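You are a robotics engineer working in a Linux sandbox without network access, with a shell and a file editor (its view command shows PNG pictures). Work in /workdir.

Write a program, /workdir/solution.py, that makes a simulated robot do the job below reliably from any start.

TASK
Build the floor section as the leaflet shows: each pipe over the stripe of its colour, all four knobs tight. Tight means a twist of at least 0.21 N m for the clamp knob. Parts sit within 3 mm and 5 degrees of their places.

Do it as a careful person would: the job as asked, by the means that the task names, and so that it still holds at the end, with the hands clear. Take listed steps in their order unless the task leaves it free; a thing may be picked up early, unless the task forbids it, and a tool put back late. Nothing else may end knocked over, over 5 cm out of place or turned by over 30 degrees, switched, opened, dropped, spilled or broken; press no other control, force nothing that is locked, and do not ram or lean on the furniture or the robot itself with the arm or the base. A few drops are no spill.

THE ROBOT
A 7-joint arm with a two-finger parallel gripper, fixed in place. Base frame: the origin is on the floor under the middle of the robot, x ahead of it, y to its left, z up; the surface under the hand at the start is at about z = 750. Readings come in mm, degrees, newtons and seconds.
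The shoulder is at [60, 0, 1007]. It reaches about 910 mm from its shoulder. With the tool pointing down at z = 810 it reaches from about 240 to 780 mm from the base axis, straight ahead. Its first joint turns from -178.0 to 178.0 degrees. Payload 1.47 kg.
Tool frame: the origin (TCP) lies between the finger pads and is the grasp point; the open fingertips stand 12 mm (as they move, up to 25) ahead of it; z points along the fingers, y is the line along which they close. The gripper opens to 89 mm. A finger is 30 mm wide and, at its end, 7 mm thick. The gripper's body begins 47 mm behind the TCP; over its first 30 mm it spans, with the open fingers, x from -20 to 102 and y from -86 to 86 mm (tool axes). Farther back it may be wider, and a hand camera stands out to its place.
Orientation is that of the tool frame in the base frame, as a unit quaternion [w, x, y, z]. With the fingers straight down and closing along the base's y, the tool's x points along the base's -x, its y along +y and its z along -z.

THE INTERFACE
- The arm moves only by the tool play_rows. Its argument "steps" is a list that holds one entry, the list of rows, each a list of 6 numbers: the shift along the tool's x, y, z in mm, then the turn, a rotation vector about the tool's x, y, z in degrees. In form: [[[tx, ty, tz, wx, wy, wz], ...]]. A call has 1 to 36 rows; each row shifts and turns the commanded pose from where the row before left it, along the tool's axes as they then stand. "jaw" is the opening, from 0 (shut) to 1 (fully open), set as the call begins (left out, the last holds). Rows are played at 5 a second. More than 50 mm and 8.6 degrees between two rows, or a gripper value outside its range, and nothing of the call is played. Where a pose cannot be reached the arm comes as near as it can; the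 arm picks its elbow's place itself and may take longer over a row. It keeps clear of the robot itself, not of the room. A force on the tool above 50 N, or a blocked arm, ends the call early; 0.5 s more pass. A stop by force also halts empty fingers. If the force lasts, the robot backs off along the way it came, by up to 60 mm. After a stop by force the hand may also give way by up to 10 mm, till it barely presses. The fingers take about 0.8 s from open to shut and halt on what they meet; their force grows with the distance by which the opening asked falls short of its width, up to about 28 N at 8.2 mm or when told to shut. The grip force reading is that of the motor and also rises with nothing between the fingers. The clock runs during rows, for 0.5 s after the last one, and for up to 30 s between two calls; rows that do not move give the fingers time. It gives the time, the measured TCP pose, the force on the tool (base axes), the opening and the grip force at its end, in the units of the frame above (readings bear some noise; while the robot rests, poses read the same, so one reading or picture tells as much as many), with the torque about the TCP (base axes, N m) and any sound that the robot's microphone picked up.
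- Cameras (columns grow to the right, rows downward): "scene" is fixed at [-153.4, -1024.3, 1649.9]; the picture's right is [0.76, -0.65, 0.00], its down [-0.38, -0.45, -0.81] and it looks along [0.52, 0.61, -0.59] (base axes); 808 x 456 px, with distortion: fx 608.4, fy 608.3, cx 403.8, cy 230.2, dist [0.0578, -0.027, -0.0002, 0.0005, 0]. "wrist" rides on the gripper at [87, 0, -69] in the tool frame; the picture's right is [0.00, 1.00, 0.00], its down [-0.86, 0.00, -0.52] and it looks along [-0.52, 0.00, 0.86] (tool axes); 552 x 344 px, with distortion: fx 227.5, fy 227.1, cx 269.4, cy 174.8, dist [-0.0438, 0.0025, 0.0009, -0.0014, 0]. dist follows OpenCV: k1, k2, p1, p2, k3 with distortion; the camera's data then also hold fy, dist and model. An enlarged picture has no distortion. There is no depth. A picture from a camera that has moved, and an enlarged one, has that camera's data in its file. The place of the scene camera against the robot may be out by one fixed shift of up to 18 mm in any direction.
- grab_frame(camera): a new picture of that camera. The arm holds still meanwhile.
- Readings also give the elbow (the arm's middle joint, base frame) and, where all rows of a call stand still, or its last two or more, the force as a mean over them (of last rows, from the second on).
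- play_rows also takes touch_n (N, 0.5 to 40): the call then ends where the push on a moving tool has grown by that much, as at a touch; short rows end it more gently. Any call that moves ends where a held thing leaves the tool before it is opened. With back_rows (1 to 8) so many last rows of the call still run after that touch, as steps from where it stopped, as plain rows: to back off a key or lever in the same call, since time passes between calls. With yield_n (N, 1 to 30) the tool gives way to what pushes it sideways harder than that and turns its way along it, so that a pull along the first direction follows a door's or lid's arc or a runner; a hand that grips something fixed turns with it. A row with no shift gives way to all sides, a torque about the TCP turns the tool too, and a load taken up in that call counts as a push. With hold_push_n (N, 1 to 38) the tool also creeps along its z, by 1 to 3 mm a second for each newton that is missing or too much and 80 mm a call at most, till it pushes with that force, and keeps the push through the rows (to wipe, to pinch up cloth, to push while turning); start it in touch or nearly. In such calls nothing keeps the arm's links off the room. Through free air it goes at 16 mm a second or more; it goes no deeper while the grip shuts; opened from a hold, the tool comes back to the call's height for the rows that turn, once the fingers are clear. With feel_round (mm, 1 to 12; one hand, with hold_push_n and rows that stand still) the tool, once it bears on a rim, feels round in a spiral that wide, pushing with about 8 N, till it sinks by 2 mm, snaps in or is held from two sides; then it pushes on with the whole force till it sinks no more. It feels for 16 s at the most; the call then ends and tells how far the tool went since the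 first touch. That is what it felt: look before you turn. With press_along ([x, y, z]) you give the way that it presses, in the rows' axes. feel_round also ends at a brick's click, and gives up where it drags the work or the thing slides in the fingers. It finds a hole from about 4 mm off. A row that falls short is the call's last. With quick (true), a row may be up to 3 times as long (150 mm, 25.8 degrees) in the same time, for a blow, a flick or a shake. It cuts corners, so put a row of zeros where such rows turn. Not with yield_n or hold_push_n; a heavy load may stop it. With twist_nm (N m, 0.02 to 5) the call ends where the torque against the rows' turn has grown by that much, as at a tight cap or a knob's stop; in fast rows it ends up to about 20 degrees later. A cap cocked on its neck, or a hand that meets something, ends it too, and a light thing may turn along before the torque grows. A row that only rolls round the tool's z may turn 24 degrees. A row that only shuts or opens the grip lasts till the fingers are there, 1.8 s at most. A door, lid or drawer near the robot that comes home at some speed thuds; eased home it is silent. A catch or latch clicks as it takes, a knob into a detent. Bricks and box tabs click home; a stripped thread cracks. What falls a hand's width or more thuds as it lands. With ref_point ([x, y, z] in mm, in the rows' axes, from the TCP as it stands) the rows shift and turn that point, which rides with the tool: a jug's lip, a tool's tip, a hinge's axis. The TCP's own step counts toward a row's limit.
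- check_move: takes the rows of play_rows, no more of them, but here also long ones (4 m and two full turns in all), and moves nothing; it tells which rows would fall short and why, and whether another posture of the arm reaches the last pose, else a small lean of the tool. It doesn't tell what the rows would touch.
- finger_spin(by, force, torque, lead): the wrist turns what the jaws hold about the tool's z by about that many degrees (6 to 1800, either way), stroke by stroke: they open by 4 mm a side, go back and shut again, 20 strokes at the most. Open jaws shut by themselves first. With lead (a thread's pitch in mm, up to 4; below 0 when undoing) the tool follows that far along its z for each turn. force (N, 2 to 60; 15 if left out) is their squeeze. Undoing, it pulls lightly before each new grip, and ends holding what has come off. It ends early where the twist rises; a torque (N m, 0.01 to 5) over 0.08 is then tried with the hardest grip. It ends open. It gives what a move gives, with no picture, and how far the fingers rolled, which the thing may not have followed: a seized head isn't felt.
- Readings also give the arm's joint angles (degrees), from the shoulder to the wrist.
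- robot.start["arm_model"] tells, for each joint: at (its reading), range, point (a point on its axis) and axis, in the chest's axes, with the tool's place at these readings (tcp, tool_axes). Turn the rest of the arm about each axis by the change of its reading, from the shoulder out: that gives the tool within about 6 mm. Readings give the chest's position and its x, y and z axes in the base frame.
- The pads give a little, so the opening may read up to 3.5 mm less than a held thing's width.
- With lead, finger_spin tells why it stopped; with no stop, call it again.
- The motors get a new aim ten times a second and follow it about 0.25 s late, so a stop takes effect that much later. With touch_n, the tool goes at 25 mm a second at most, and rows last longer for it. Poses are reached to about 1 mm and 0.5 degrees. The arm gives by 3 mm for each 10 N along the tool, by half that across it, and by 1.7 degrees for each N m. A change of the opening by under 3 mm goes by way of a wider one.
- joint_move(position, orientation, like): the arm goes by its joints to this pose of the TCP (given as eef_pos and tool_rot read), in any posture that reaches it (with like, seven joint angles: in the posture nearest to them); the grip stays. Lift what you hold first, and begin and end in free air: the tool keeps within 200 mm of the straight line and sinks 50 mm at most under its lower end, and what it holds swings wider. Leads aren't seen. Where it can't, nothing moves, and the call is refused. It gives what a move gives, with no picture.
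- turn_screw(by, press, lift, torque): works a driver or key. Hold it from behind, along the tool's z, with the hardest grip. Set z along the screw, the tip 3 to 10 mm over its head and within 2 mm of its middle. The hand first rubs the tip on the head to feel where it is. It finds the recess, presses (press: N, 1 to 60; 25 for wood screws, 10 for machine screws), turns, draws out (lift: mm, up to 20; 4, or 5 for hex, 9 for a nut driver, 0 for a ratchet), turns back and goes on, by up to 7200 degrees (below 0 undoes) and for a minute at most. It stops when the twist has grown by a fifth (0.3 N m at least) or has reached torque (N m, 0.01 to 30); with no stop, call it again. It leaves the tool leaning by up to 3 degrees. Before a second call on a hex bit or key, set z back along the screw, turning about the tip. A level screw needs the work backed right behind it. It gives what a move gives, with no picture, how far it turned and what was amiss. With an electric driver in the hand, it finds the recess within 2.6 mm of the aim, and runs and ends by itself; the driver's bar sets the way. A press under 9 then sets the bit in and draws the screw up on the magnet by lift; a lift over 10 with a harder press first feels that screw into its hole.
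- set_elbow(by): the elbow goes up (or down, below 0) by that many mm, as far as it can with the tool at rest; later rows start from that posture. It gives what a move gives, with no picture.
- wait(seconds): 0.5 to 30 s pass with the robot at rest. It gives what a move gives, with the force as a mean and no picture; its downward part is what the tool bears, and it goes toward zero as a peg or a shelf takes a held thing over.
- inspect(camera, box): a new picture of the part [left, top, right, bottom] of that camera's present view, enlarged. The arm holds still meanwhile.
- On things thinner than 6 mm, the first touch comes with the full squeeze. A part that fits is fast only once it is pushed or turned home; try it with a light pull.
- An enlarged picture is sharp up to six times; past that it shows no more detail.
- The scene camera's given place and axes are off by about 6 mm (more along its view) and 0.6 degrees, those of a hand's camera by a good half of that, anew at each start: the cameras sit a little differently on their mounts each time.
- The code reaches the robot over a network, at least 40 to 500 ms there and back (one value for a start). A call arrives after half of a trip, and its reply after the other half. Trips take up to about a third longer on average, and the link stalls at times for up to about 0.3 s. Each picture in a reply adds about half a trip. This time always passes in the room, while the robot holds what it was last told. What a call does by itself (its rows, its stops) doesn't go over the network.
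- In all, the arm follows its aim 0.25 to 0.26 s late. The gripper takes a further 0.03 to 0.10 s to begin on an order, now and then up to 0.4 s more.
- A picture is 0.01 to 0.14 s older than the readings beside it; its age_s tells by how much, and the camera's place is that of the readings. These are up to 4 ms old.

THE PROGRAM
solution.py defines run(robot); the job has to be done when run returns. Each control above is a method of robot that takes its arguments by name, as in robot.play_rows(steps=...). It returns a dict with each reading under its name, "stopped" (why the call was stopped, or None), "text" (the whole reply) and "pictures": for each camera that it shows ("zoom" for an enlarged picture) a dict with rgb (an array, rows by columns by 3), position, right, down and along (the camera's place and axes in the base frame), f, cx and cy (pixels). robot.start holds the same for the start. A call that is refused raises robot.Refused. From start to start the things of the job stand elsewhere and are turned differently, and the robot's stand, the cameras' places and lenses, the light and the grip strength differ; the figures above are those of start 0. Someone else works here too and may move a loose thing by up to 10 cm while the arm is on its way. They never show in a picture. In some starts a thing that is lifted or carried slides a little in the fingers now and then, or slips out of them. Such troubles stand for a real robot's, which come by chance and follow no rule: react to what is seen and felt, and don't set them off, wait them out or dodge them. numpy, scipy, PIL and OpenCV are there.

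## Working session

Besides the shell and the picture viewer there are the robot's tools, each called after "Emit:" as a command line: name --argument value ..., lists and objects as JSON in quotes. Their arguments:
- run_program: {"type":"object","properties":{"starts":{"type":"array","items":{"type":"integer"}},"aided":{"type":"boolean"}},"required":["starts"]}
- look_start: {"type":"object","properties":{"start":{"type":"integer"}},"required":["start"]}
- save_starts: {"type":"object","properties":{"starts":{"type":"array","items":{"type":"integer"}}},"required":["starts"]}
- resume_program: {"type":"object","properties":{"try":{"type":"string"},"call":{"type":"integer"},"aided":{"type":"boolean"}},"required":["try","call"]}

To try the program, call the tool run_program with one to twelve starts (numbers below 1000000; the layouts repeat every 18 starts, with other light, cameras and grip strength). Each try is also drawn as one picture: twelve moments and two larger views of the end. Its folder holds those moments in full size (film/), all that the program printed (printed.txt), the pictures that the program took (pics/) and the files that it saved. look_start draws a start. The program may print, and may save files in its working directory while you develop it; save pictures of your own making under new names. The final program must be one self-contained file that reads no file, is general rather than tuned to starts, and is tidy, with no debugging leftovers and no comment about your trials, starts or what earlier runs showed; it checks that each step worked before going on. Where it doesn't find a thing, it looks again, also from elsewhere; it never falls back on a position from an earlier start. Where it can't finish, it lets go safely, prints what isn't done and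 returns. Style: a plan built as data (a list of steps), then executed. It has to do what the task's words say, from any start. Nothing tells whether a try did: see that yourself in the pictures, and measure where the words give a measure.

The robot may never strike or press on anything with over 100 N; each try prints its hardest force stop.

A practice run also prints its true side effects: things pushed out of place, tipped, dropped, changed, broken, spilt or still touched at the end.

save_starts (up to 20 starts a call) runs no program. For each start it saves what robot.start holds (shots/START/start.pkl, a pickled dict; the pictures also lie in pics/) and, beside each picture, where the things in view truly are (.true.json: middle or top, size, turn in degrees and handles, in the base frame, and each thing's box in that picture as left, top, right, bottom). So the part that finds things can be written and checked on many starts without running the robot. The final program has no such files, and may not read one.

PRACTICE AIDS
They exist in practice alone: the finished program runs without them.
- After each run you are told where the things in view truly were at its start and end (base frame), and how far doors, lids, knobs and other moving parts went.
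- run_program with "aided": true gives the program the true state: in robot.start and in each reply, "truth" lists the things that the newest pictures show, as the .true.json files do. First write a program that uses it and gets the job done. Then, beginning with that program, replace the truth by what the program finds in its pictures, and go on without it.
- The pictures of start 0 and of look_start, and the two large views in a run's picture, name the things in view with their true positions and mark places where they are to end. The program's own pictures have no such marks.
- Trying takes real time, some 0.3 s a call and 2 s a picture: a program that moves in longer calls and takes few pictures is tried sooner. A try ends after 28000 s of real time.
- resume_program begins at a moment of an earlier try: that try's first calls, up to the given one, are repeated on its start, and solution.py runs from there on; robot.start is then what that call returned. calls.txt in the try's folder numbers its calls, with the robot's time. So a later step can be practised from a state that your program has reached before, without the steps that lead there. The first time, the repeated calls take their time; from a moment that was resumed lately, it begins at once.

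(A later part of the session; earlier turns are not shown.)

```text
#277 t480 Not done: fit joist 1, fit joist 2, fit joist 3, fit red pipe 1, fit blue pipe 1, fit guard 1, fit guard 2, fit guard 3, fit batten 1, fit batten 2, fit knob 1, fit knob 2, fit knob 3, fit knob 4, inspect the section
calls 277 pics 93 clock 480.4 cpu 101

start 22: the program ran to its end; ended at 3027 s after 1535 calls; force stops 0; side effects: none; picture: runs/021_start22/film.png
truly, at the start (base frame, mm): floor section base middle [427.0, 64.0, 808.0], turned -90.0 degrees; fluted dowel middle [218.0, 304.0, 770.0], turned -35.0 degrees; fluted dowel middle [237.0, 521.0, 770.0], turned -123.0 degrees; fluted dowel middle [213.0, 352.0, 770.0], turned -49.0 degrees; fluted dowel middle [285.0, 483.0, 770.0], turned -7.0 degrees; fluted dowel middle [222.0, 558.0, 770.0], turned -79.0 degrees; fluted dowel middle [556.0, 185.0, 770.0], turned 16.0 degrees; notched joist middle [465.0, 287.0, 781.0], turned -89.0 degrees; pipe guard middle [290.0, -358.0, 759.0], turned -163.0 degrees; notched joist middle [486.0, 349.0, 781.0], turned -86.0 degrees; pipe guard middle [383.0, -415.0, 759.0], turned 170.0 degrees; notched joist middle [510.0, 488.0, 781.0], turned 76.0 degrees; pipe guard middle [637.0, -359.0, 759.0], turned 57.0 degrees; red pipe middle [205.0, -45.0, 758.0], turned -92.0 degrees; blue pipe middle [296.0, 55.0, 766.0], turned -90.0 degrees; floor batten middle [413.0, -165.0, 759.0], turned 1.0 degrees
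truly, at the end (base frame, mm): floor section base middle [427.0, 64.0, 808.0], turned -90.0 degrees; fluted dowel middle [399.0, 413.0, 755.0], turned 177.0 degrees; notched joist middle [427.0, 189.0, 807.0], turned -89.0 degrees; pipe guard middle [428.0, 189.0, 832.0], turned -90.0 degrees; notched joist middle [428.0, 64.0, 807.0], turned -90.0 degrees; pipe guard middle [428.0, -61.0, 832.0], turned -89.0 degrees; notched joist middle [428.0, -61.0, 807.0], turned 90.0 degrees; pipe guard middle [427.0, 65.0, 832.0], turned 90.0 degrees; red pipe middle [409.0, 65.0, 830.0], turned 90.0 degrees; blue pipe middle [446.0, 65.0, 830.0], turned -89.0 degrees; floor batten middle [360.0, 64.0, 848.0], turned 90.0 degrees; floor batten middle [495.0, 65.0, 848.0], turned 90.0 degrees; clamp knob middle [310.0, 545.0, 760.0], turned 101.0 degrees; clamp knob middle [324.0, 330.0, 760.0], turned -43.0 degrees; clamp knob middle [328.0, 384.0, 760.0], turned -81.0 degrees; clamp knob middle [349.0, 481.0, 760.0], turned -43.0 degrees
srcSz == Size(3, 3) && srccn == 1)'
> where
>     'srcSz' is [1 x 0]

CRASH tion_base.cpp:131: error: (-2:Unspecified error) in function 'void cv::Rodrigues(cv::InputArray, cv::OutputArray, cv::OutputArray)'
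> Input matrix must be 1x3 or 3x1 for a rotation vector, or 3x3 for a rotation matrix:
>     '((srcSz == Size(3, 1) || srcSz == Size(1, 3)) && srccn == 1) || (srcSz == Size(1, 1) && srccn == 3) || (srcSz == Size(3, 3) && srccn == 1)'
> where
>     'srcSz' is [1 x 0]


#214 t346 fit dowel 6: OpenCV(4.12.0) /io/opencv/modules/calib3d/src/calibration_base.cpp:131: error: (-2:Unspecified error) in function 'void cv::Rodrigues(cv::InputArray, cv::OutputArray, cv::OutputArray)'
> Input matrix must be 1x3 or 3x1 for a rotation vector, or 3x3 for a rotation matrix:
>     '((srcSz == Size(3, 1) || srcSz == Size(1, 3)) && srccn == 1) || (srcSz == Size(1, 1) && srccn == 3) || (srcSz == Size(3, 3) && srccn == 1)'
> where
>     'srcSz' is [1 x 0]

CRASH tion_base.cpp:131: error: (-2:Unspecified error) in function 'void cv::Rodrigues(cv::InputArray, cv::OutputArray, cv::OutputArray)'
> Input matrix must be 1x3 or 3x1 for a rotation vector, or 3x3 for a rotation matrix:
>     '((srcSz == Size(3, 1) || srcSz == Size(1, 3)) && srccn == 1) || (srcSz == Size(1, 1) && srccn == 3) || (srcSz == Size(3, 3) && srccn == 1)'
> where
>     'srcSz' is [1 x 0]


#214 t346 fit dowel 6: OpenCV(4.12.0) /io/opencv/modules/calib3d/src/calibration_base.cpp:131: error: (-2:Unspecified error) in function 'void cv::Rodrigues(cv::InputArray, cv::OutputArray, cv::OutputArray)'
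> Input matrix must be 1x3 or 3x1 for a rotation vector, or 3x3 for a rotation matrix:
>     '((srcSz == Size(3, 1) || srcSz == Size(1, 3)) && srccn == 1) || (srcSz == Size(1, 1) && srccn == 3) || (srcSz == Size(3, 3) && srccn == 1)'
> where
>     'srcSz' is [1 x 0]

#214 t346 SKIPPED dowel 6
  return _methods._mean(a, axis=axis, dtype=dtype,
  ret = ret.dtype.type(ret / rcount)
#1534 t3022 SKIPPED blue pipe 1
#1535 t3027 Not done: fit guard 1, fit guard 2, fit guard 3, fit knob 1, fit knob 2, fit knob 3, fit knob 4, inspect the section
calls 1535 pics 613 clock 3027.4 cpu 849

start 24: the program ran to its end; ended at 2439 s after 1385 calls; force stops 0; side effects: none; picture: runs/021_start24/film.png
truly, at the start (base frame, mm): floor section base middle [473.0, 42.0, 808.0], turned -89.0 degrees; fluted dowel middle [246.0, 440.0, 770.0], turned 158.0 degrees; fluted dowel middle [514.0, 434.0, 770.0], turned -128.0 degrees; fluted dowel middle [352.0, 439.0, 770.0], turned 118.0 degrees; fluted dowel middle [319.0, 194.0, 770.0], turned 60.0 degrees; fluted dowel middle [216.0, 103.0, 770.0], turned 118.0 degrees; fluted dowel middle [308.0, 306.0, 770.0], turned 123.0 degrees; notched joist middle [465.0, 237.0, 781.0], turned -89.0 degrees; pipe guard middle [269.0, -398.0, 759.0], turned -72.0 degrees; notched joist middle [463.0, 318.0, 781.0], turned -80.0 degrees; pipe guard middle [400.0, -445.0, 759.0], turned -170.0 degrees; notched joist middle [318.0, 511.0, 781.0], turned -85.0 degrees; pipe guard middle [618.0, -430.0, 759.0], turned 119.0 degrees; red pipe middle [268.0, -6.0, 766.0], turned -92.0 degrees; blue pipe middle [314.0, -7.0, 766.0], turned -92.0 degrees; floor batten middle [393.0, -217.0, 759.0], turned 0.0 degrees
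truly, at the end (base frame, mm): floor section base middle [473.0, 42.0, 808.0], turned -89.0 degrees; fluted dowel middle [352.0, 145.0, 755.0], turned 113.0 degrees; notched joist middle [473.0, 167.0, 807.0], turned -89.0 degrees; pipe guard middle [381.0, -441.0, 759.0], turned 77.0 degrees; notched joist middle [474.0, 42.0, 807.0], turned -89.0 degrees; pipe guard middle [474.0, 42.0, 832.0], turned -89.0 degrees; notched joist middle [476.0, -83.0, 807.0], turned -89.0 degrees; pipe guard middle [472.0, 167.0, 832.0], turned 91.0 degrees; red pipe middle [457.0, 43.0, 830.0], turned -89.0 degrees; blue pipe middle [493.0, 43.0, 830.0], turned -89.0 degrees; floor batten middle [393.0, -217.0, 759.0], turned 0.0 degrees; floor batten middle [441.0, -315.0, 759.0], turned -3.0 degrees; clamp knob middle [323.0, 259.0, 760.0], turned -87.0 degrees; clamp knob middle [580.0, 414.0, 760.0], turned 176.0 degrees; clamp knob middle [418.0, 422.0, 760.0], turned 22.0 degrees; clamp knob middle [640.0, 412.0, 760.0], turned 75.0 degrees
#745 t1270 SKIPPED dowel 6
#1384 t2434 SKIPPED guard 3
#1385 t2439 Not done: fit batten 1, fit batten 2, fit knob 1, fit knob 2, fit knob 3, fit knob 4, inspect the section
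calls 1385 pics 493 clock 2439.1 cpu 297

start 25: the program ran to its end; ended at 1491 s after 887 calls; force stops 0; side effects: none; picture: runs/021_start25/film.png
truly, at the start (base frame, mm): floor section base middle [434.0, -11.0, 808.0], turned -91.0 degrees; fluted dowel middle [363.0, 165.0, 770.0], turned 68.0 degrees; fluted dowel middle [336.0, 378.0, 770.0], turned -79.0 degrees; fluted dowel middle [318.0, 265.0, 770.0], turned -16.0 degrees; fluted dowel middle [464.0, 364.0, 770.0], turned 15.0 degrees; fluted dowel middle [365.0, 372.0, 770.0], turned 137.0 degrees; fluted dowel middle [301.0, 194.0, 770.0], turned -23.0 degrees; notched joist middle [498.0, 251.0, 781.0], turned -88.0 degrees; pipe guard middle [723.0, -272.0, 759.0], turned 64.0 degrees; notched joist middle [465.0, 315.0, 781.0], turned -91.0 degrees; pipe guard middle [323.0, -475.0, 759.0], turned -28.0 degrees; notched joist middle [616.0, 458.0, 781.0], turned 54.0 degrees; pipe guard middle [547.0, -378.0, 759.0], turned -139.0 degrees; red pipe middle [252.0, 4.0, 766.0], turned -92.0 degrees; blue pipe middle [298.0, 2.0, 766.0], turned -92.0 degrees; floor batten middle [415.0, -203.0, 759.0], turned 0.0 degrees
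truly, at the end (base frame, mm): floor section base middle [434.0, -11.0, 808.0], turned -91.0 degrees; fluted dowel middle [297.0, 165.0, 755.0], turned -62.0 degrees; notched joist middle [436.0, 115.0, 807.0], turned -91.0 degrees; pipe guard middle [431.0, -136.0, 832.0], turned -90.0 degrees; notched joist middle [434.0, -10.0, 807.0], turned -91.0 degrees; pipe guard middle [435.0, -10.0, 832.0], turned 89.0 degrees; notched joist middle [432.0, -136.0, 807.0], turned 89.0 degrees; pipe guard middle [436.0, 115.0, 832.0], turned -91.0 degrees; red pipe middle [416.0, -6.0, 830.0], turned 89.0 degrees; blue pipe middle [452.0, -4.0, 830.0], turned -91.0 degrees; floor batten middle [539.0, 299.0, 759.0], turned 0.0 degrees; floor batten middle [434.0, -293.0, 759.0], turned -30.0 degrees; clamp knob middle [416.0, 184.0, 760.0], turned -27.0 degrees; clamp knob middle [284.0, 523.0, 760.0], turned 123.0 degrees; dowel stand middle [265.0, 320.0, 760.0], turned -90.0 degrees; pipe rest middle [275.0, 3.0, 757.0], turned -92.0 degrees
it dowel 6: OpenCV(4.12.0) /io/opencv/modules/calib3d/src/calibration_base.cpp:131: error: (-2:Unspecified error) in function 'void cv::Rodrigues(cv::InputArray, cv::OutputArray, cv::OutputArray)'
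> Input matrix must be 1x3 or 3x1 for a rotation vector, or 3x3 for a rotation matrix:
>     '((srcSz == Size(3, 1) || srcSz == Size(1, 3)) && srccn == 1) || (srcSz == Size(1, 1) && srccn == 3) || (srcSz == Size(3, 3) && srccn == 1)'
> where
>     'srcSz' is [1 x 0]

CRASH tion_base.cpp:131: error: (-2:Unspecified error) in function 'void cv::Rodrigues(cv::InputArray, cv::OutputArray, cv::OutputArray)'
> Input matrix must be 1x3 or 3x1 for a rotation vector, or 3x3 for a rotation matrix:
>     '((srcSz == Size(3, 1) || srcSz == Size(1, 3)) && srccn == 1) || (srcSz == Size(1, 1) && srccn == 3) || (srcSz == Size(3, 3) && srccn == 1)'
> where
>     'srcSz' is [1 x 0]


#225 t373 fit dowel 6: OpenCV(4.12.0) /io/opencv/modules/calib3d/src/calibration_base.cpp:131: error: (-2:Unspecified error) in function 'void cv::Rodrigues(cv::InputArray, cv::OutputArray, cv::OutputArray)'
> Input matrix must be 1x3 or 3x1 for a rotation vector, or 3x3 for a rotation matrix:
>     '((srcSz == Size(3, 1) || srcSz == Size(1, 3)) && srccn == 1) || (srcSz == Size(1, 1) && srccn == 3) || (srcSz == Size(3, 3) && srccn == 1)'
> where
>     'srcSz' is [1 x 0]

CRASH tion_base.cpp:131: error: (-2:Unspecified error) in function 'void cv::Rodrigues(cv::InputArray, cv::OutputArray, cv::OutputArray)'
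> Input matrix must be 1x3 or 3x1 for a rotation vector, or 3x3 for a rotation matrix:
>     '((srcSz == Size(3, 1) || srcSz == Size(1, 3)) && srccn == 1) || (srcSz == Size(1, 1) && srccn == 3) || (srcSz == Size(3, 3) && srccn == 1)'
> where
>     'srcSz' is [1 x 0]


#225 t373 fit dowel 6: OpenCV(4.12.0) /io/opencv/modules/calib3d/src/calibration_base.cpp:131: error: (-2:Unspecified error) in function 'void cv::Rodrigues(cv::InputArray, cv::OutputArray, cv::OutputArray)'
> Input matrix must be 1x3 or 3x1 for a rotation vector, or 3x3 for a rotation matrix:
>     '((srcSz == Size(3, 1) || srcSz == Size(1, 3)) && srccn == 1) || (srcSz == Size(1, 1) && srccn == 3) || (srcSz == Size(3, 3) && srccn == 1)'
> where
>     'srcSz' is [1 x 0]

#225 t373 SKIPPED dowel 6
#886 t1484 SKIPPED red pipe 1
#887 t1491 Not done: fit blue pipe 1, fit guard 1, fit guard 2, fit guard 3, fit batten 1, fit batten 2, fit knob 1, fit knob 2, fit knob 3, fit knob 4, inspect the section
calls 887 pics 306 clock 1491.3 cpu 241

start 27: the program ran to its end; ended at 2153 s after 1092 calls; force stops 0; side effects: none; picture: runs/021_start27/film.png
truly, at the start (base frame, mm): floor section base middle [467.0, 147.0, 808.0], turned -88.0 degrees; fluted dowel middle [418.0, 423.0, 770.0], turned -169.0 degrees; fluted dowel middle [551.0, 673.0, 770.0], turned -48.0 degrees; fluted dowel middle [328.0, 573.0, 770.0], turned 153.0 degrees; fluted dowel middle [209.0, 440.0, 770.0], turned 78.0 degrees; fluted dowel middle [614.0, 528.0, 770.0], turned -34.0 degrees; fluted dowel middle [301.0, 610.0, 770.0], turned 21.0 degrees; notched joist middle [551.0, 398.0, 781.0], turned -94.0 degrees; pipe guard middle [310.0, -284.0, 759.0], turned 89.0 degrees; notched joist middle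 [520.0, 480.0, 781.0], turned -94.0 degrees; pipe guard middle [466.0, -279.0, 759.0], turned 9.0 degrees; notched joist middle [465.0, 543.0, 781.0], turned -89.0 degrees; pipe guard middle [611.0, -325.0, 759.0], turned 114.0 degrees; red pipe middle [275.0, 167.0, 766.0], turned -91.0 degrees; blue pipe middle [321.0, 166.0, 766.0], turned -91.0 degrees; floor batten middle [403.0, -48.0, 759.0], turned 0.0 degrees
truly, at the end (base frame, mm): floor section base middle [467.0, 147.0, 808.0], turned -88.0 degrees; fluted dowel middle [417.0, 459.0, 755.0], turned -172.0 degrees; notched joist middle [463.0, 272.0, 807.0], turned -88.0 degrees; pipe guard middle [519.0, 102.0, 816.0], turned 86.0 degrees; notched joist middle [467.0, 147.0, 807.0], turned -88.0 degrees; pipe guard middle [464.0, 272.0, 832.0], turned 92.0 degrees; notched joist middle [470.0, 22.0, 807.0], turned -88.0 degrees; pipe guard middle [468.0, 147.0, 832.0], turned 92.0 degrees; red pipe middle [448.0, 146.0, 830.0], turned -89.0 degrees; blue pipe middle [485.0, 147.0, 830.0], turned 92.0 degrees; floor batten middle [403.0, -48.0, 759.0], turned 0.0 degrees; floor batten middle [541.0, -146.0, 759.0], turned 175.0 degrees; clamp knob middle [362.0, 363.0, 760.0], turned -102.0 degrees; clamp knob middle [343.0, 476.0, 760.0], turned -62.0 degrees; clamp knob middle [203.0, 269.0, 760.0], turned -116.0 degrees; clamp knob middle [239.0, 601.0, 760.0], turned -63.0 degrees
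 == 1)'
> where
>     'srcSz' is [1 x 0]

CRASH tion_base.cpp:131: error: (-2:Unspecified error) in function 'void cv::Rodrigues(cv::InputArray, cv::OutputArray, cv::OutputArray)'
> Input matrix must be 1x3 or 3x1 for a rotation vector, or 3x3 for a rotation matrix:
>     '((srcSz == Size(3, 1) || srcSz == Size(1, 3)) && srccn == 1) || (srcSz == Size(1, 1) && srccn == 3) || (srcSz == Size(3, 3) && srccn == 1)'
> where
>     'srcSz' is [1 x 0]


#307 t597 fit dowel 6: OpenCV(4.12.0) /io/opencv/modules/calib3d/src/calibration_base.cpp:131: error: (-2:Unspecified error) in function 'void cv::Rodrigues(cv::InputArray, cv::OutputArray, cv::OutputArray)'
> Input matrix must be 1x3 or 3x1 for a rotation vector, or 3x3 for a rotation matrix:
>     '((srcSz == Size(3, 1) || srcSz == Size(1, 3)) && srccn == 1) || (srcSz == Size(1, 1) && srccn == 3) || (srcSz == Size(3, 3) && srccn == 1)'
> where
>     'srcSz' is [1 x 0]

CRASH tion_base.cpp:131: error: (-2:Unspecified error) in function 'void cv::Rodrigues(cv::InputArray, cv::OutputArray, cv::OutputArray)'
> Input matrix must be 1x3 or 3x1 for a rotation vector, or 3x3 for a rotation matrix:
>     '((srcSz == Size(3, 1) || srcSz == Size(1, 3)) && srccn == 1) || (srcSz == Size(1, 1) && srccn == 3) || (srcSz == Size(3, 3) && srccn == 1)'
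> where
>     'srcSz' is [1 x 0]


#307 t597 fit dowel 6: OpenCV(4.12.0) /io/opencv/modules/calib3d/src/calibration_base.cpp:131: error: (-2:Unspecified error) in function 'void cv::Rodrigues(cv::InputArray, cv::OutputArray, cv::OutputArray)'
> Input matrix must be 1x3 or 3x1 for a rotation vector, or 3x3 for a rotation matrix:
>     '((srcSz == Size(3, 1) || srcSz == Size(1, 3)) && srccn == 1) || (srcSz == Size(1, 1) && srccn == 3) || (srcSz == Size(3, 3) && srccn == 1)'
> where
>     'srcSz' is [1 x 0]

#307 t597 SKIPPED dowel 6
  return _methods._mean(a, axis=axis, dtype=dtype,
  ret = ret.dtype.type(ret / rcount)
#1091 t2148 SKIPPED blue pipe 1
#1092 t2153 Not done: fit guard 1, fit guard 2, fit guard 3, fit batten 1, fit batten 2, fit knob 1, fit knob 2, fit knob 3, fit knob 4, inspect the section
calls 1092 pics 417 clock 2153.3 cpu 396

start 29: the program ran to its end; ended at 523 s after 293 calls; force stops 0; side effects: none; picture: runs/021_start29/film.png
truly, at the start (base frame, mm): floor section base middle [503.0, 107.0, 808.0], turned -93.0 degrees; fluted dowel middle [407.0, 590.0, 770.0], turned 3.0 degrees; fluted dowel middle [404.0, 558.0, 770.0], turned -5.0 degrees; fluted dowel middle [359.0, 318.0, 770.0], turned -81.0 degrees; fluted dowel middle [441.0, 294.0, 770.0], turned -2.0 degrees; fluted dowel middle [656.0, 583.0, 770.0], turned 5.0 degrees; fluted dowel middle [268.0, 250.0, 770.0], turned -150.0 degrees; notched joist middle [504.0, 348.0, 781.0], turned -94.0 degrees; pipe guard middle [402.0, -269.0, 759.0], turned 95.0 degrees; notched joist middle [484.0, 421.0, 781.0], turned -86.0 degrees; pipe guard middle [464.0, -385.0, 759.0], turned -25.0 degrees; notched joist middle [492.0, 504.0, 781.0], turned -91.0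 degrees; pipe guard middle [782.0, -163.0, 759.0], turned 168.0 degrees; red pipe middle [300.0, 105.0, 766.0], turned -90.0 degrees; blue pipe middle [346.0, 105.0, 766.0], turned -90.0 degrees; floor batten middle [449.0, -105.0, 759.0], turned -3.0 degrees
truly, at the end (base frame, mm): floor section base middle [503.0, 107.0, 808.0], turned -93.0 degrees; fluted dowel middle [443.0, 109.0, 778.0], turned -6.0 degrees; fluted dowel middle [563.0, 104.0, 778.0], turned -23.0 degrees; fluted dowel middle [449.0, 234.0, 778.0], turned -67.0 degrees; fluted dowel middle [568.0, 229.0, 778.0], turned -19.0 degrees; fluted dowel middle [615.0, 126.0, 755.0], turned -140.0 degrees; fluted dowel middle [440.0, 298.0, 755.0], turned -27.0 degrees; notched joist middle [504.0, 348.0, 781.0], turned -94.0 degrees; pipe guard middle [402.0, -269.0, 759.0], turned 95.0 degrees; notched joist middle [484.0, 421.0, 781.0], turned -86.0 degrees; pipe guard middle [464.0, -385.0, 759.0], turned -25.0 degrees; notched joist middle [492.0, 504.0, 781.0], turned -91.0 degrees; pipe guard middle [782.0, -163.0, 759.0], turned 168.0 degrees; red pipe middle [300.0, 105.0, 766.0], turned -90.0 degrees; blue pipe middle [346.0, 105.0, 766.0], turned -90.0 degrees; floor batten middle [449.0, -105.0, 759.0], turned -3.0 degrees
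2.0) /io/opencv/modules/calib3d/src/calibration_base.cpp:131: error: (-2:Unspecified error) in function 'void cv::Rodrigues(cv::InputArray, cv::OutputArray, cv::OutputArray)'
> Input matrix must be 1x3 or 3x1 for a rotation vector, or 3x3 for a rotation matrix:
>     '((srcSz == Size(3, 1) || srcSz == Size(1, 3)) && srccn == 1) || (srcSz == Size(1, 1) && srccn == 3) || (srcSz == Size(3, 3) && srccn == 1)'
> where
>     'srcSz' is [1 x 0]

CRASH tion_base.cpp:131: error: (-2:Unspecified error) in function 'void cv::Rodrigues(cv::InputArray, cv::OutputArray, cv::OutputArray)'
> Input matrix must be 1x3 or 3x1 for a rotation vector, or 3x3 for a rotation matrix:
>     '((srcSz == Size(3, 1) || srcSz == Size(1, 3)) && srccn == 1) || (srcSz == Size(1, 1) && srccn == 3) || (srcSz == Size(3, 3) && srccn == 1)'
> where
>     'srcSz' is [1 x 0]


#292 t515 fit dowel 6: OpenCV(4.12.0) /io/opencv/modules/calib3d/src/calibration_base.cpp:131: error: (-2:Unspecified error) in function 'void cv::Rodrigues(cv::InputArray, cv::OutputArray, cv::OutputArray)'
> Input matrix must be 1x3 or 3x1 for a rotation vector, or 3x3 for a rotation matrix:
>     '((srcSz == Size(3, 1) || srcSz == Size(1, 3)) && srccn == 1) || (srcSz == Size(1, 1) && srccn == 3) || (srcSz == Size(3, 3) && srccn == 1)'
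> where
>     'srcSz' is [1 x 0]

CRASH tion_base.cpp:131: error: (-2:Unspecified error) in function 'void cv::Rodrigues(cv::InputArray, cv::OutputArray, cv::OutputArray)'
> Input matrix must be 1x3 or 3x1 for a rotation vector, or 3x3 for a rotation matrix:
>     '((srcSz == Size(3, 1) || srcSz == Size(1, 3)) && srccn == 1) || (srcSz == Size(1, 1) && srccn == 3) || (srcSz == Size(3, 3) && srccn == 1)'
> where
>     'srcSz' is [1 x 0]


#292 t515 fit dowel 6: OpenCV(4.12.0) /io/opencv/modules/calib3d/src/calibration_base.cpp:131: error: (-2:Unspecified error) in function 'void cv::Rodrigues(cv::InputArray, cv::OutputArray, cv::OutputArray)'
> Input matrix must be 1x3 or 3x1 for a rotation vector, or 3x3 for a rotation matrix:
>     '((srcSz == Size(3, 1) || srcSz == Size(1, 3)) && srccn == 1) || (srcSz == Size(1, 1) && srccn == 3) || (srcSz == Size(3, 3) && srccn == 1)'
> where
>     'srcSz' is [1 x 0]

#292 t515 SKIPPED dowel 6
#293 t523 Not done: fit joist 1, fit joist 2, fit joist 3, fit red pipe 1, fit blue pipe 1, fit guard 1, fit guard 2, fit guard 3, fit batten 1, fit batten 2, fit knob 1, fit knob 2, fit knob 3, fit knob 4, inspect the section
calls 293 pics 104 clock 522.9 cpu 91

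start 31: the program ran to its end; ended at 3237 s after 1782 calls; force stops 0; side effects: none; picture: runs/021_start31/film.png
truly, at the start (base frame, mm): floor section base middle [517.0, 32.0, 808.0], turned -87.0 degrees; fluted dowel middle [256.0, 426.0, 770.0], turned 38.0 degrees; fluted dowel middle [391.0, 203.0, 770.0], turned 96.0 degrees; fluted dowel middle [428.0, 507.0, 770.0], turned 120.0 degrees; fluted dowel middle [684.0, 273.0, 770.0], turned 36.0 degrees; fluted dowel middle [470.0, 375.0, 770.0], turned -16.0 degrees; fluted dowel middle [277.0, 372.0, 770.0], turned 78.0 degrees; notched joist middle [515.0, 237.0, 781.0], turned -89.0 degrees; pipe guard middle [656.0, -468.0, 759.0], turned 91.0 degrees; notched joist middle [515.0, 315.0, 781.0], turned -91.0 degrees; pipe guard middle [391.0, -384.0, 759.0], turned -89.0 degrees; notched joist middle [686.0, 433.0, 781.0], turned -24.0 degrees; pipe guard middle [577.0, -393.0, 759.0], turned 100.0 degrees; red pipe middle [290.0, 31.0, 766.0], turned -91.0 degrees; blue pipe middle [336.0, 30.0, 766.0], turned -91.0 degrees; floor batten middle [466.0, -213.0, 759.0], turned -2.0 degrees
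truly, at the end (base frame, mm): floor section base middle [532.0, 34.0, 808.0], turned -89.0 degrees; fluted dowel middle [593.0, -91.0, 778.0], turned -26.0 degrees; fluted dowel middle [473.0, -92.0, 778.0], turned 136.0 degrees; notched joist middle [530.0, 159.0, 807.0], turned -90.0 degrees; pipe guard middle [530.0, 34.0, 832.0], turned 91.0 degrees; notched joist middle [532.0, 34.0, 807.0], turned -90.0 degrees; pipe guard middle [534.0, -90.0, 830.0], turned -89.0 degrees; notched joist middle [568.0, 430.0, 769.0], turned -154.0 degrees; pipe guard middle [529.0, 159.0, 832.0], turned 90.0 degrees; red pipe middle [514.0, 35.0, 830.0], turned -89.0 degrees; blue pipe middle [549.0, 35.0, 830.0], turned 91.0 degrees; floor batten middle [599.0, 34.0, 848.0], turned 91.0 degrees; floor batten middle [464.0, 33.0, 848.0], turned 91.0 degrees; clamp knob middle [601.0, -26.0, 875.0], turned -30.0 degrees; clamp knob middle [473.0, -322.0, 766.0], turned 91.0 degrees; clamp knob middle [402.0, 190.0, 760.0], turned 150.0 degrees
#585 t1107 SKIPPED joist 3
#1781 t3231 SKIPPED knob 3
#1782 t3237 Not done: fit knob 4, inspect the section
calls 1782 pics 422 clock 3236.7 cpu 476

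start 32: the program ran to its end; ended at 1519 s after 881 calls; force stops 0; side effects: none; picture: runs/021_start32/film.png
truly, at the start (base frame, mm): floor section base middle [477.0, -50.0, 808.0], turned -91.0 degrees; fluted dowel middle [332.0, 157.0, 770.0], turned -22.0 degrees; fluted dowel middle [293.0, 417.0, 770.0], turned 21.0 degrees; fluted dowel middle [295.0, 148.0, 770.0], turned 174.0 degrees; fluted dowel middle [307.0, 373.0, 770.0], turned -44.0 degrees; fluted dowel middle [427.0, 132.0, 770.0], turned -49.0 degrees; fluted dowel middle [196.0, 208.0, 770.0], turned 27.0 degrees; notched joist middle [465.0, 187.0, 781.0], turned -89.0 degrees; pipe guard middle [278.0, -446.0, 759.0], turned -145.0 degrees; notched joist middle [533.0, 253.0, 781.0], turned -93.0 degrees; pipe guard middle [493.0, -435.0, 759.0], turned 72.0 degrees; notched joist middle [551.0, 375.0, 781.0], turned -91.0 degrees; pipe guard middle [554.0, -530.0, 759.0], turned 1.0 degrees; red pipe middle [240.0, -50.0, 766.0], turned -91.0 degrees; blue pipe middle [286.0, -50.0, 766.0], turned -91.0 degrees; floor batten middle [381.0, -261.0, 759.0], turned -3.0 degrees
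truly, at the end (base frame, mm): floor section base middle [477.0, -50.0, 808.0], turned -91.0 degrees; fluted dowel middle [455.0, 82.0, 842.0], turned -101.0 degrees; notched joist middle [478.0, 74.0, 807.0], turned -91.0 degrees; pipe guard middle [278.0, -446.0, 759.0], turned -145.0 degrees; notched joist middle [478.0, -51.0, 807.0], turned -91.0 degrees; pipe guard middle [493.0, -435.0, 759.0], turned 72.0 degrees; notched joist middle [475.0, -175.0, 807.0], turned -91.0 degrees; pipe guard middle [554.0, -530.0, 759.0], turned 1.0 degrees; red pipe middle [461.0, -49.0, 840.0], turned 88.0 degrees; blue pipe middle [285.0, -50.0, 766.0], turned -91.0 degrees; floor batten middle [381.0, -261.0, 759.0], turned -3.0 degrees; floor batten middle [426.0, -339.0, 759.0], turned 0.0 degrees; clamp knob middle [383.0, 361.0, 760.0], turned -94.0 degrees; clamp knob middle [405.0, 251.0, 760.0], turned 85.0 degrees; clamp knob middle [323.0, 296.0, 760.0], turned -67.0 degrees; clamp knob middle [251.0, 444.0, 760.0], turned -76.0 degrees
#643 t1114 SKIPPED dowel 6
#880 t1518 SKIPPED red pipe 1
#881 t1519 Not done: fit blue pipe 1, fit guard 1, fit guard 2, fit guard 3, fit batten 1, fit batten 2, fit knob 1, fit knob 2, fit knob 3, fit knob 4, inspect the section
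calls 881 pics 316 clock 1518.8 cpu 177

start 33: the program ran to its end; ended at 459 s after 269 calls; force stops 0; side effects: floor dowel on the floor; picture: runs/021_start33/film.png
truly, at the start (base frame, mm): floor section base middle [445.0, 57.0, 808.0], turned -87.0 degrees; fluted dowel middle [637.0, 434.0, 770.0], turned -23.0 degrees; fluted dowel middle [381.0, 243.0, 770.0], turned 139.0 degrees; fluted dowel middle [256.0, 490.0, 770.0], turned 101.0 degrees; fluted dowel middle [218.0, 291.0, 770.0], turned -33.0 degrees; fluted dowel middle [382.0, 518.0, 770.0], turned -162.0 degrees; fluted dowel middle [300.0, 547.0, 770.0], turned -87.0 degrees; notched joist middle [458.0, 296.0, 781.0], turned -87.0 degrees; pipe guard middle [242.0, -290.0, 759.0], turned 8.0 degrees; notched joist middle [531.0, 379.0, 781.0], turned -86.0 degrees; pipe guard middle [309.0, -411.0, 759.0], turned -45.0 degrees; notched joist middle [465.0, 443.0, 781.0], turned -89.0 degrees; pipe guard middle [596.0, -341.0, 759.0], turned -168.0 degrees; red pipe middle [246.0, 78.0, 766.0], turned -85.0 degrees; blue pipe middle [292.0, 82.0, 766.0], turned -85.0 degrees; floor batten middle [370.0, -152.0, 759.0], turned -1.0 degrees
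truly, at the end (base frame, mm): floor section base middle [445.0, 57.0, 808.0], turned -87.0 degrees; fluted dowel middle [380.0, 180.0, 778.0], turned -30.0 degrees; fluted dowel middle [499.0, 185.0, 778.0], turned 97.0 degrees; fluted dowel middle [504.0, 60.0, 778.0], turned 126.0 degrees; fluted dowel middle [525.0, 249.0, 755.0], turned 0.0 degrees; fluted dowel middle [385.0, 54.0, 778.0], turned -47.0 degrees; notched joist middle [458.0, 296.0, 781.0], turned -87.0 degrees; pipe guard middle [242.0, -290.0, 759.0], turned 8.0 degrees; notched joist middle [531.0, 379.0, 781.0], turned -86.0 degrees; pipe guard middle [309.0, -411.0, 759.0], turned -45.0 degrees; notched joist middle [465.0, 443.0, 781.0], turned -89.0 degrees; pipe guard middle [596.0, -341.0, 759.0], turned -168.0 degrees; red pipe middle [246.0, 78.0, 766.0], turned -85.0 degrees; blue pipe middle [292.0, 82.0, 766.0], turned -85.0 degrees; floor batten middle [370.0, -152.0, 759.0], turned -1.0 degrees; floor batten middle [484.0, -238.0, 759.0], turned 177.0 degrees
12.0) /io/opencv/modules/calib3d/src/calibration_base.cpp:131: error: (-2:Unspecified error) in function 'void cv::Rodrigues(cv::InputArray, cv::OutputArray, cv::OutputArray)'
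> Input matrix must be 1x3 or 3x1 for a rotation vector, or 3x3 for a rotation matrix:
>     '((srcSz == Size(3, 1) || srcSz == Size(1, 3)) && srccn == 1) || (srcSz == Size(1, 1) && srccn == 3) || (srcSz == Size(3, 3) && srccn == 1)'
> where
>     'srcSz' is [1 x 0]

CRASH tion_base.cpp:131: error: (-2:Unspecified error) in function 'void cv::Rodrigues(cv::InputArray, cv::OutputArray, cv::OutputArray)'
> Input matrix must be 1x3 or 3x1 for a rotation vector, or 3x3 for a rotation matrix:
>     '((srcSz == Size(3, 1) || srcSz == Size(1, 3)) && srccn == 1) || (srcSz == Size(1, 1) && srccn == 3) || (srcSz == Size(3, 3) && srccn == 1)'
> where
>     'srcSz' is [1 x 0]


#268 t455 fit dowel 6: OpenCV(4.12.0) /io/opencv/modules/calib3d/src/calibration_base.cpp:131: error: (-2:Unspecified error) in function 'void cv::Rodrigues(cv::InputArray, cv::OutputArray, cv::OutputArray)'
> Input matrix must be 1x3 or 3x1 for a rotation vector, or 3x3 for a rotation matrix:
>     '((srcSz == Size(3, 1) || srcSz == Size(1, 3)) && srccn == 1) || (srcSz == Size(1, 1) && srccn == 3) || (srcSz == Size(3, 3) && srccn == 1)'
> where
>     'srcSz' is [1 x 0]

CRASH tion_base.cpp:131: error: (-2:Unspecified error) in function 'void cv::Rodrigues(cv::InputArray, cv::OutputArray, cv::OutputArray)'
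> Input matrix must be 1x3 or 3x1 for a rotation vector, or 3x3 for a rotation matrix:
>     '((srcSz == Size(3, 1) || srcSz == Size(1, 3)) && srccn == 1) || (srcSz == Size(1, 1) && srccn == 3) || (srcSz == Size(3, 3) && srccn == 1)'
> where
>     'srcSz' is [1 x 0]


#268 t455 fit dowel 6: OpenCV(4.12.0) /io/opencv/modules/calib3d/src/calibration_base.cpp:131: error: (-2:Unspecified error) in function 'void cv::Rodrigues(cv::InputArray, cv::OutputArray, cv::OutputArray)'
> Input matrix must be 1x3 or 3x1 for a rotation vector, or 3x3 for a rotation matrix:
>     '((srcSz == Size(3, 1) || srcSz == Size(1, 3)) && srccn == 1) || (srcSz == Size(1, 1) && srccn == 3) || (srcSz == Size(3, 3) && srccn == 1)'
> where
>     'srcSz' is [1 x 0]

#268 t455 SKIPPED dowel 6
#269 t459 Not done: fit joist 1, fit joist 2, fit joist 3, fit red pipe 1, fit blue pipe 1, fit guard 1, fit guard 2, fit guard 3, fit batten 1, fit batten 2, fit knob 1, fit knob 2, fit knob 3, fit knob 4, inspect the section
calls 269 pics 93 clock 459.1 cpu 80

start 35: the program ran to its end; ended at 1540 s after 945 calls; force stops 0; side effects: none; picture: runs/021_start35/film.png
truly, at the start (base frame, mm): floor section base middle [537.0, 48.0, 808.0], turned -93.0 degrees; fluted dowel middle [268.0, 279.0, 770.0], turned -70.0 degrees; fluted dowel middle [390.0, 514.0, 770.0], turned 83.0 degrees; fluted dowel middle [304.0, 239.0, 770.0], turned -89.0 degrees; fluted dowel middle [473.0, 410.0, 770.0], turned -121.0 degrees; fluted dowel middle [443.0, 502.0, 770.0], turned -154.0 degrees; fluted dowel middle [349.0, 504.0, 770.0], turned -49.0 degrees; notched joist middle [514.0, 258.0, 781.0], turned -87.0 degrees; pipe guard middle [327.0, -281.0, 759.0], turned 16.0 degrees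; notched joist middle [546.0, 353.0, 781.0], turned -93.0 degrees; pipe guard middle [507.0, -428.0, 759.0], turned 88.0 degrees; notched joist middle [561.0, 503.0, 781.0], turned -16.0 degrees; pipe guard middle [562.0, -359.0, 759.0], turned -89.0 degrees; red pipe middle [337.0, 46.0, 766.0], turned -82.0 degrees; blue pipe middle [383.0, 52.0, 766.0], turned -82.0 degrees; floor batten middle [434.0, -171.0, 759.0], turned 0.0 degrees
truly, at the end (base frame, mm): floor section base middle [537.0, 47.0, 808.0], turned -93.0 degrees; notched joist middle [543.0, 173.0, 807.0], turned -93.0 degrees; pipe guard middle [544.0, 173.0, 832.0], turned 87.0 degrees; notched joist middle [538.0, 47.0, 807.0], turned -93.0 degrees; pipe guard middle [531.0, -78.0, 832.0], turned 87.0 degrees; notched joist middle [532.0, -78.0, 807.0], turned -93.0 degrees; pipe guard middle [539.0, 48.0, 832.0], turned -93.0 degrees; red pipe middle [520.0, 52.0, 830.0], turned -93.0 degrees; blue pipe middle [555.0, 47.0, 830.0], turned -93.0 degrees; floor batten middle [606.0, 43.0, 848.0], turned 87.0 degrees; floor batten middle [470.0, 50.0, 848.0], turned 87.0 degrees; clamp knob middle [608.0, 104.0, 875.0], turned -77.0 degrees; clamp knob middle [602.0, -16.0, 875.0], turned 87.0 degrees; clamp knob middle [467.0, -9.0, 875.0], turned 87.0 degrees; clamp knob middle [473.0, 111.0, 875.0], turned 101.0 degrees; leaflet middle [753.0, 72.0, 883.0], turned -89.0 degrees
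#812 t1324 SKIPPED red pipe 1
calls 945 pics 315 clock 1540.0 cpu 163
```

```bash
cd /workdir; cat exp/keep.sh; ls; ls runs | tail -30; wc -l src/*.py; df -h . | tail -1
```

```text
# keeps the pictures of a run where a restart does not remove them
cd /workdir; for d in runs/$1_*; do mkdir -p data/$(basename $d); cp -l $d/pics/*zoom* data/$(basename $d)/ 2>/dev/null || cp $d/pics/*zoom* data/$(basename $d)/; done
__pycache__
data
exp
pics
runs
shots
solution.py
src
src_v017
src_v019
src_v021
start0
017_start6
017_start7
017_start8
017_start9
018_start3
019_start18
019_start19
019_start21
019_start22
019_start23
019_start24
019_start26
019_start27
019_start28
019_start30
019_start31
019_start34
020_start18
021_start18
021_start20
021_start21
021_start22
021_start24
021_start25
021_start27
021_start29
021_start31
021_start32
021_start33
021_start35
   153 src/00_head.py
   175 src/10_arm.py
   266 src/20_vision.py
   182 src/30_parts.py
   307 src/35_find.py
   328 src/40_scene.py
   282 src/50_rig.py
   366 src/60_build.py
  2059 total
/dev/vda        252G  3.3G   78G   4% /
```

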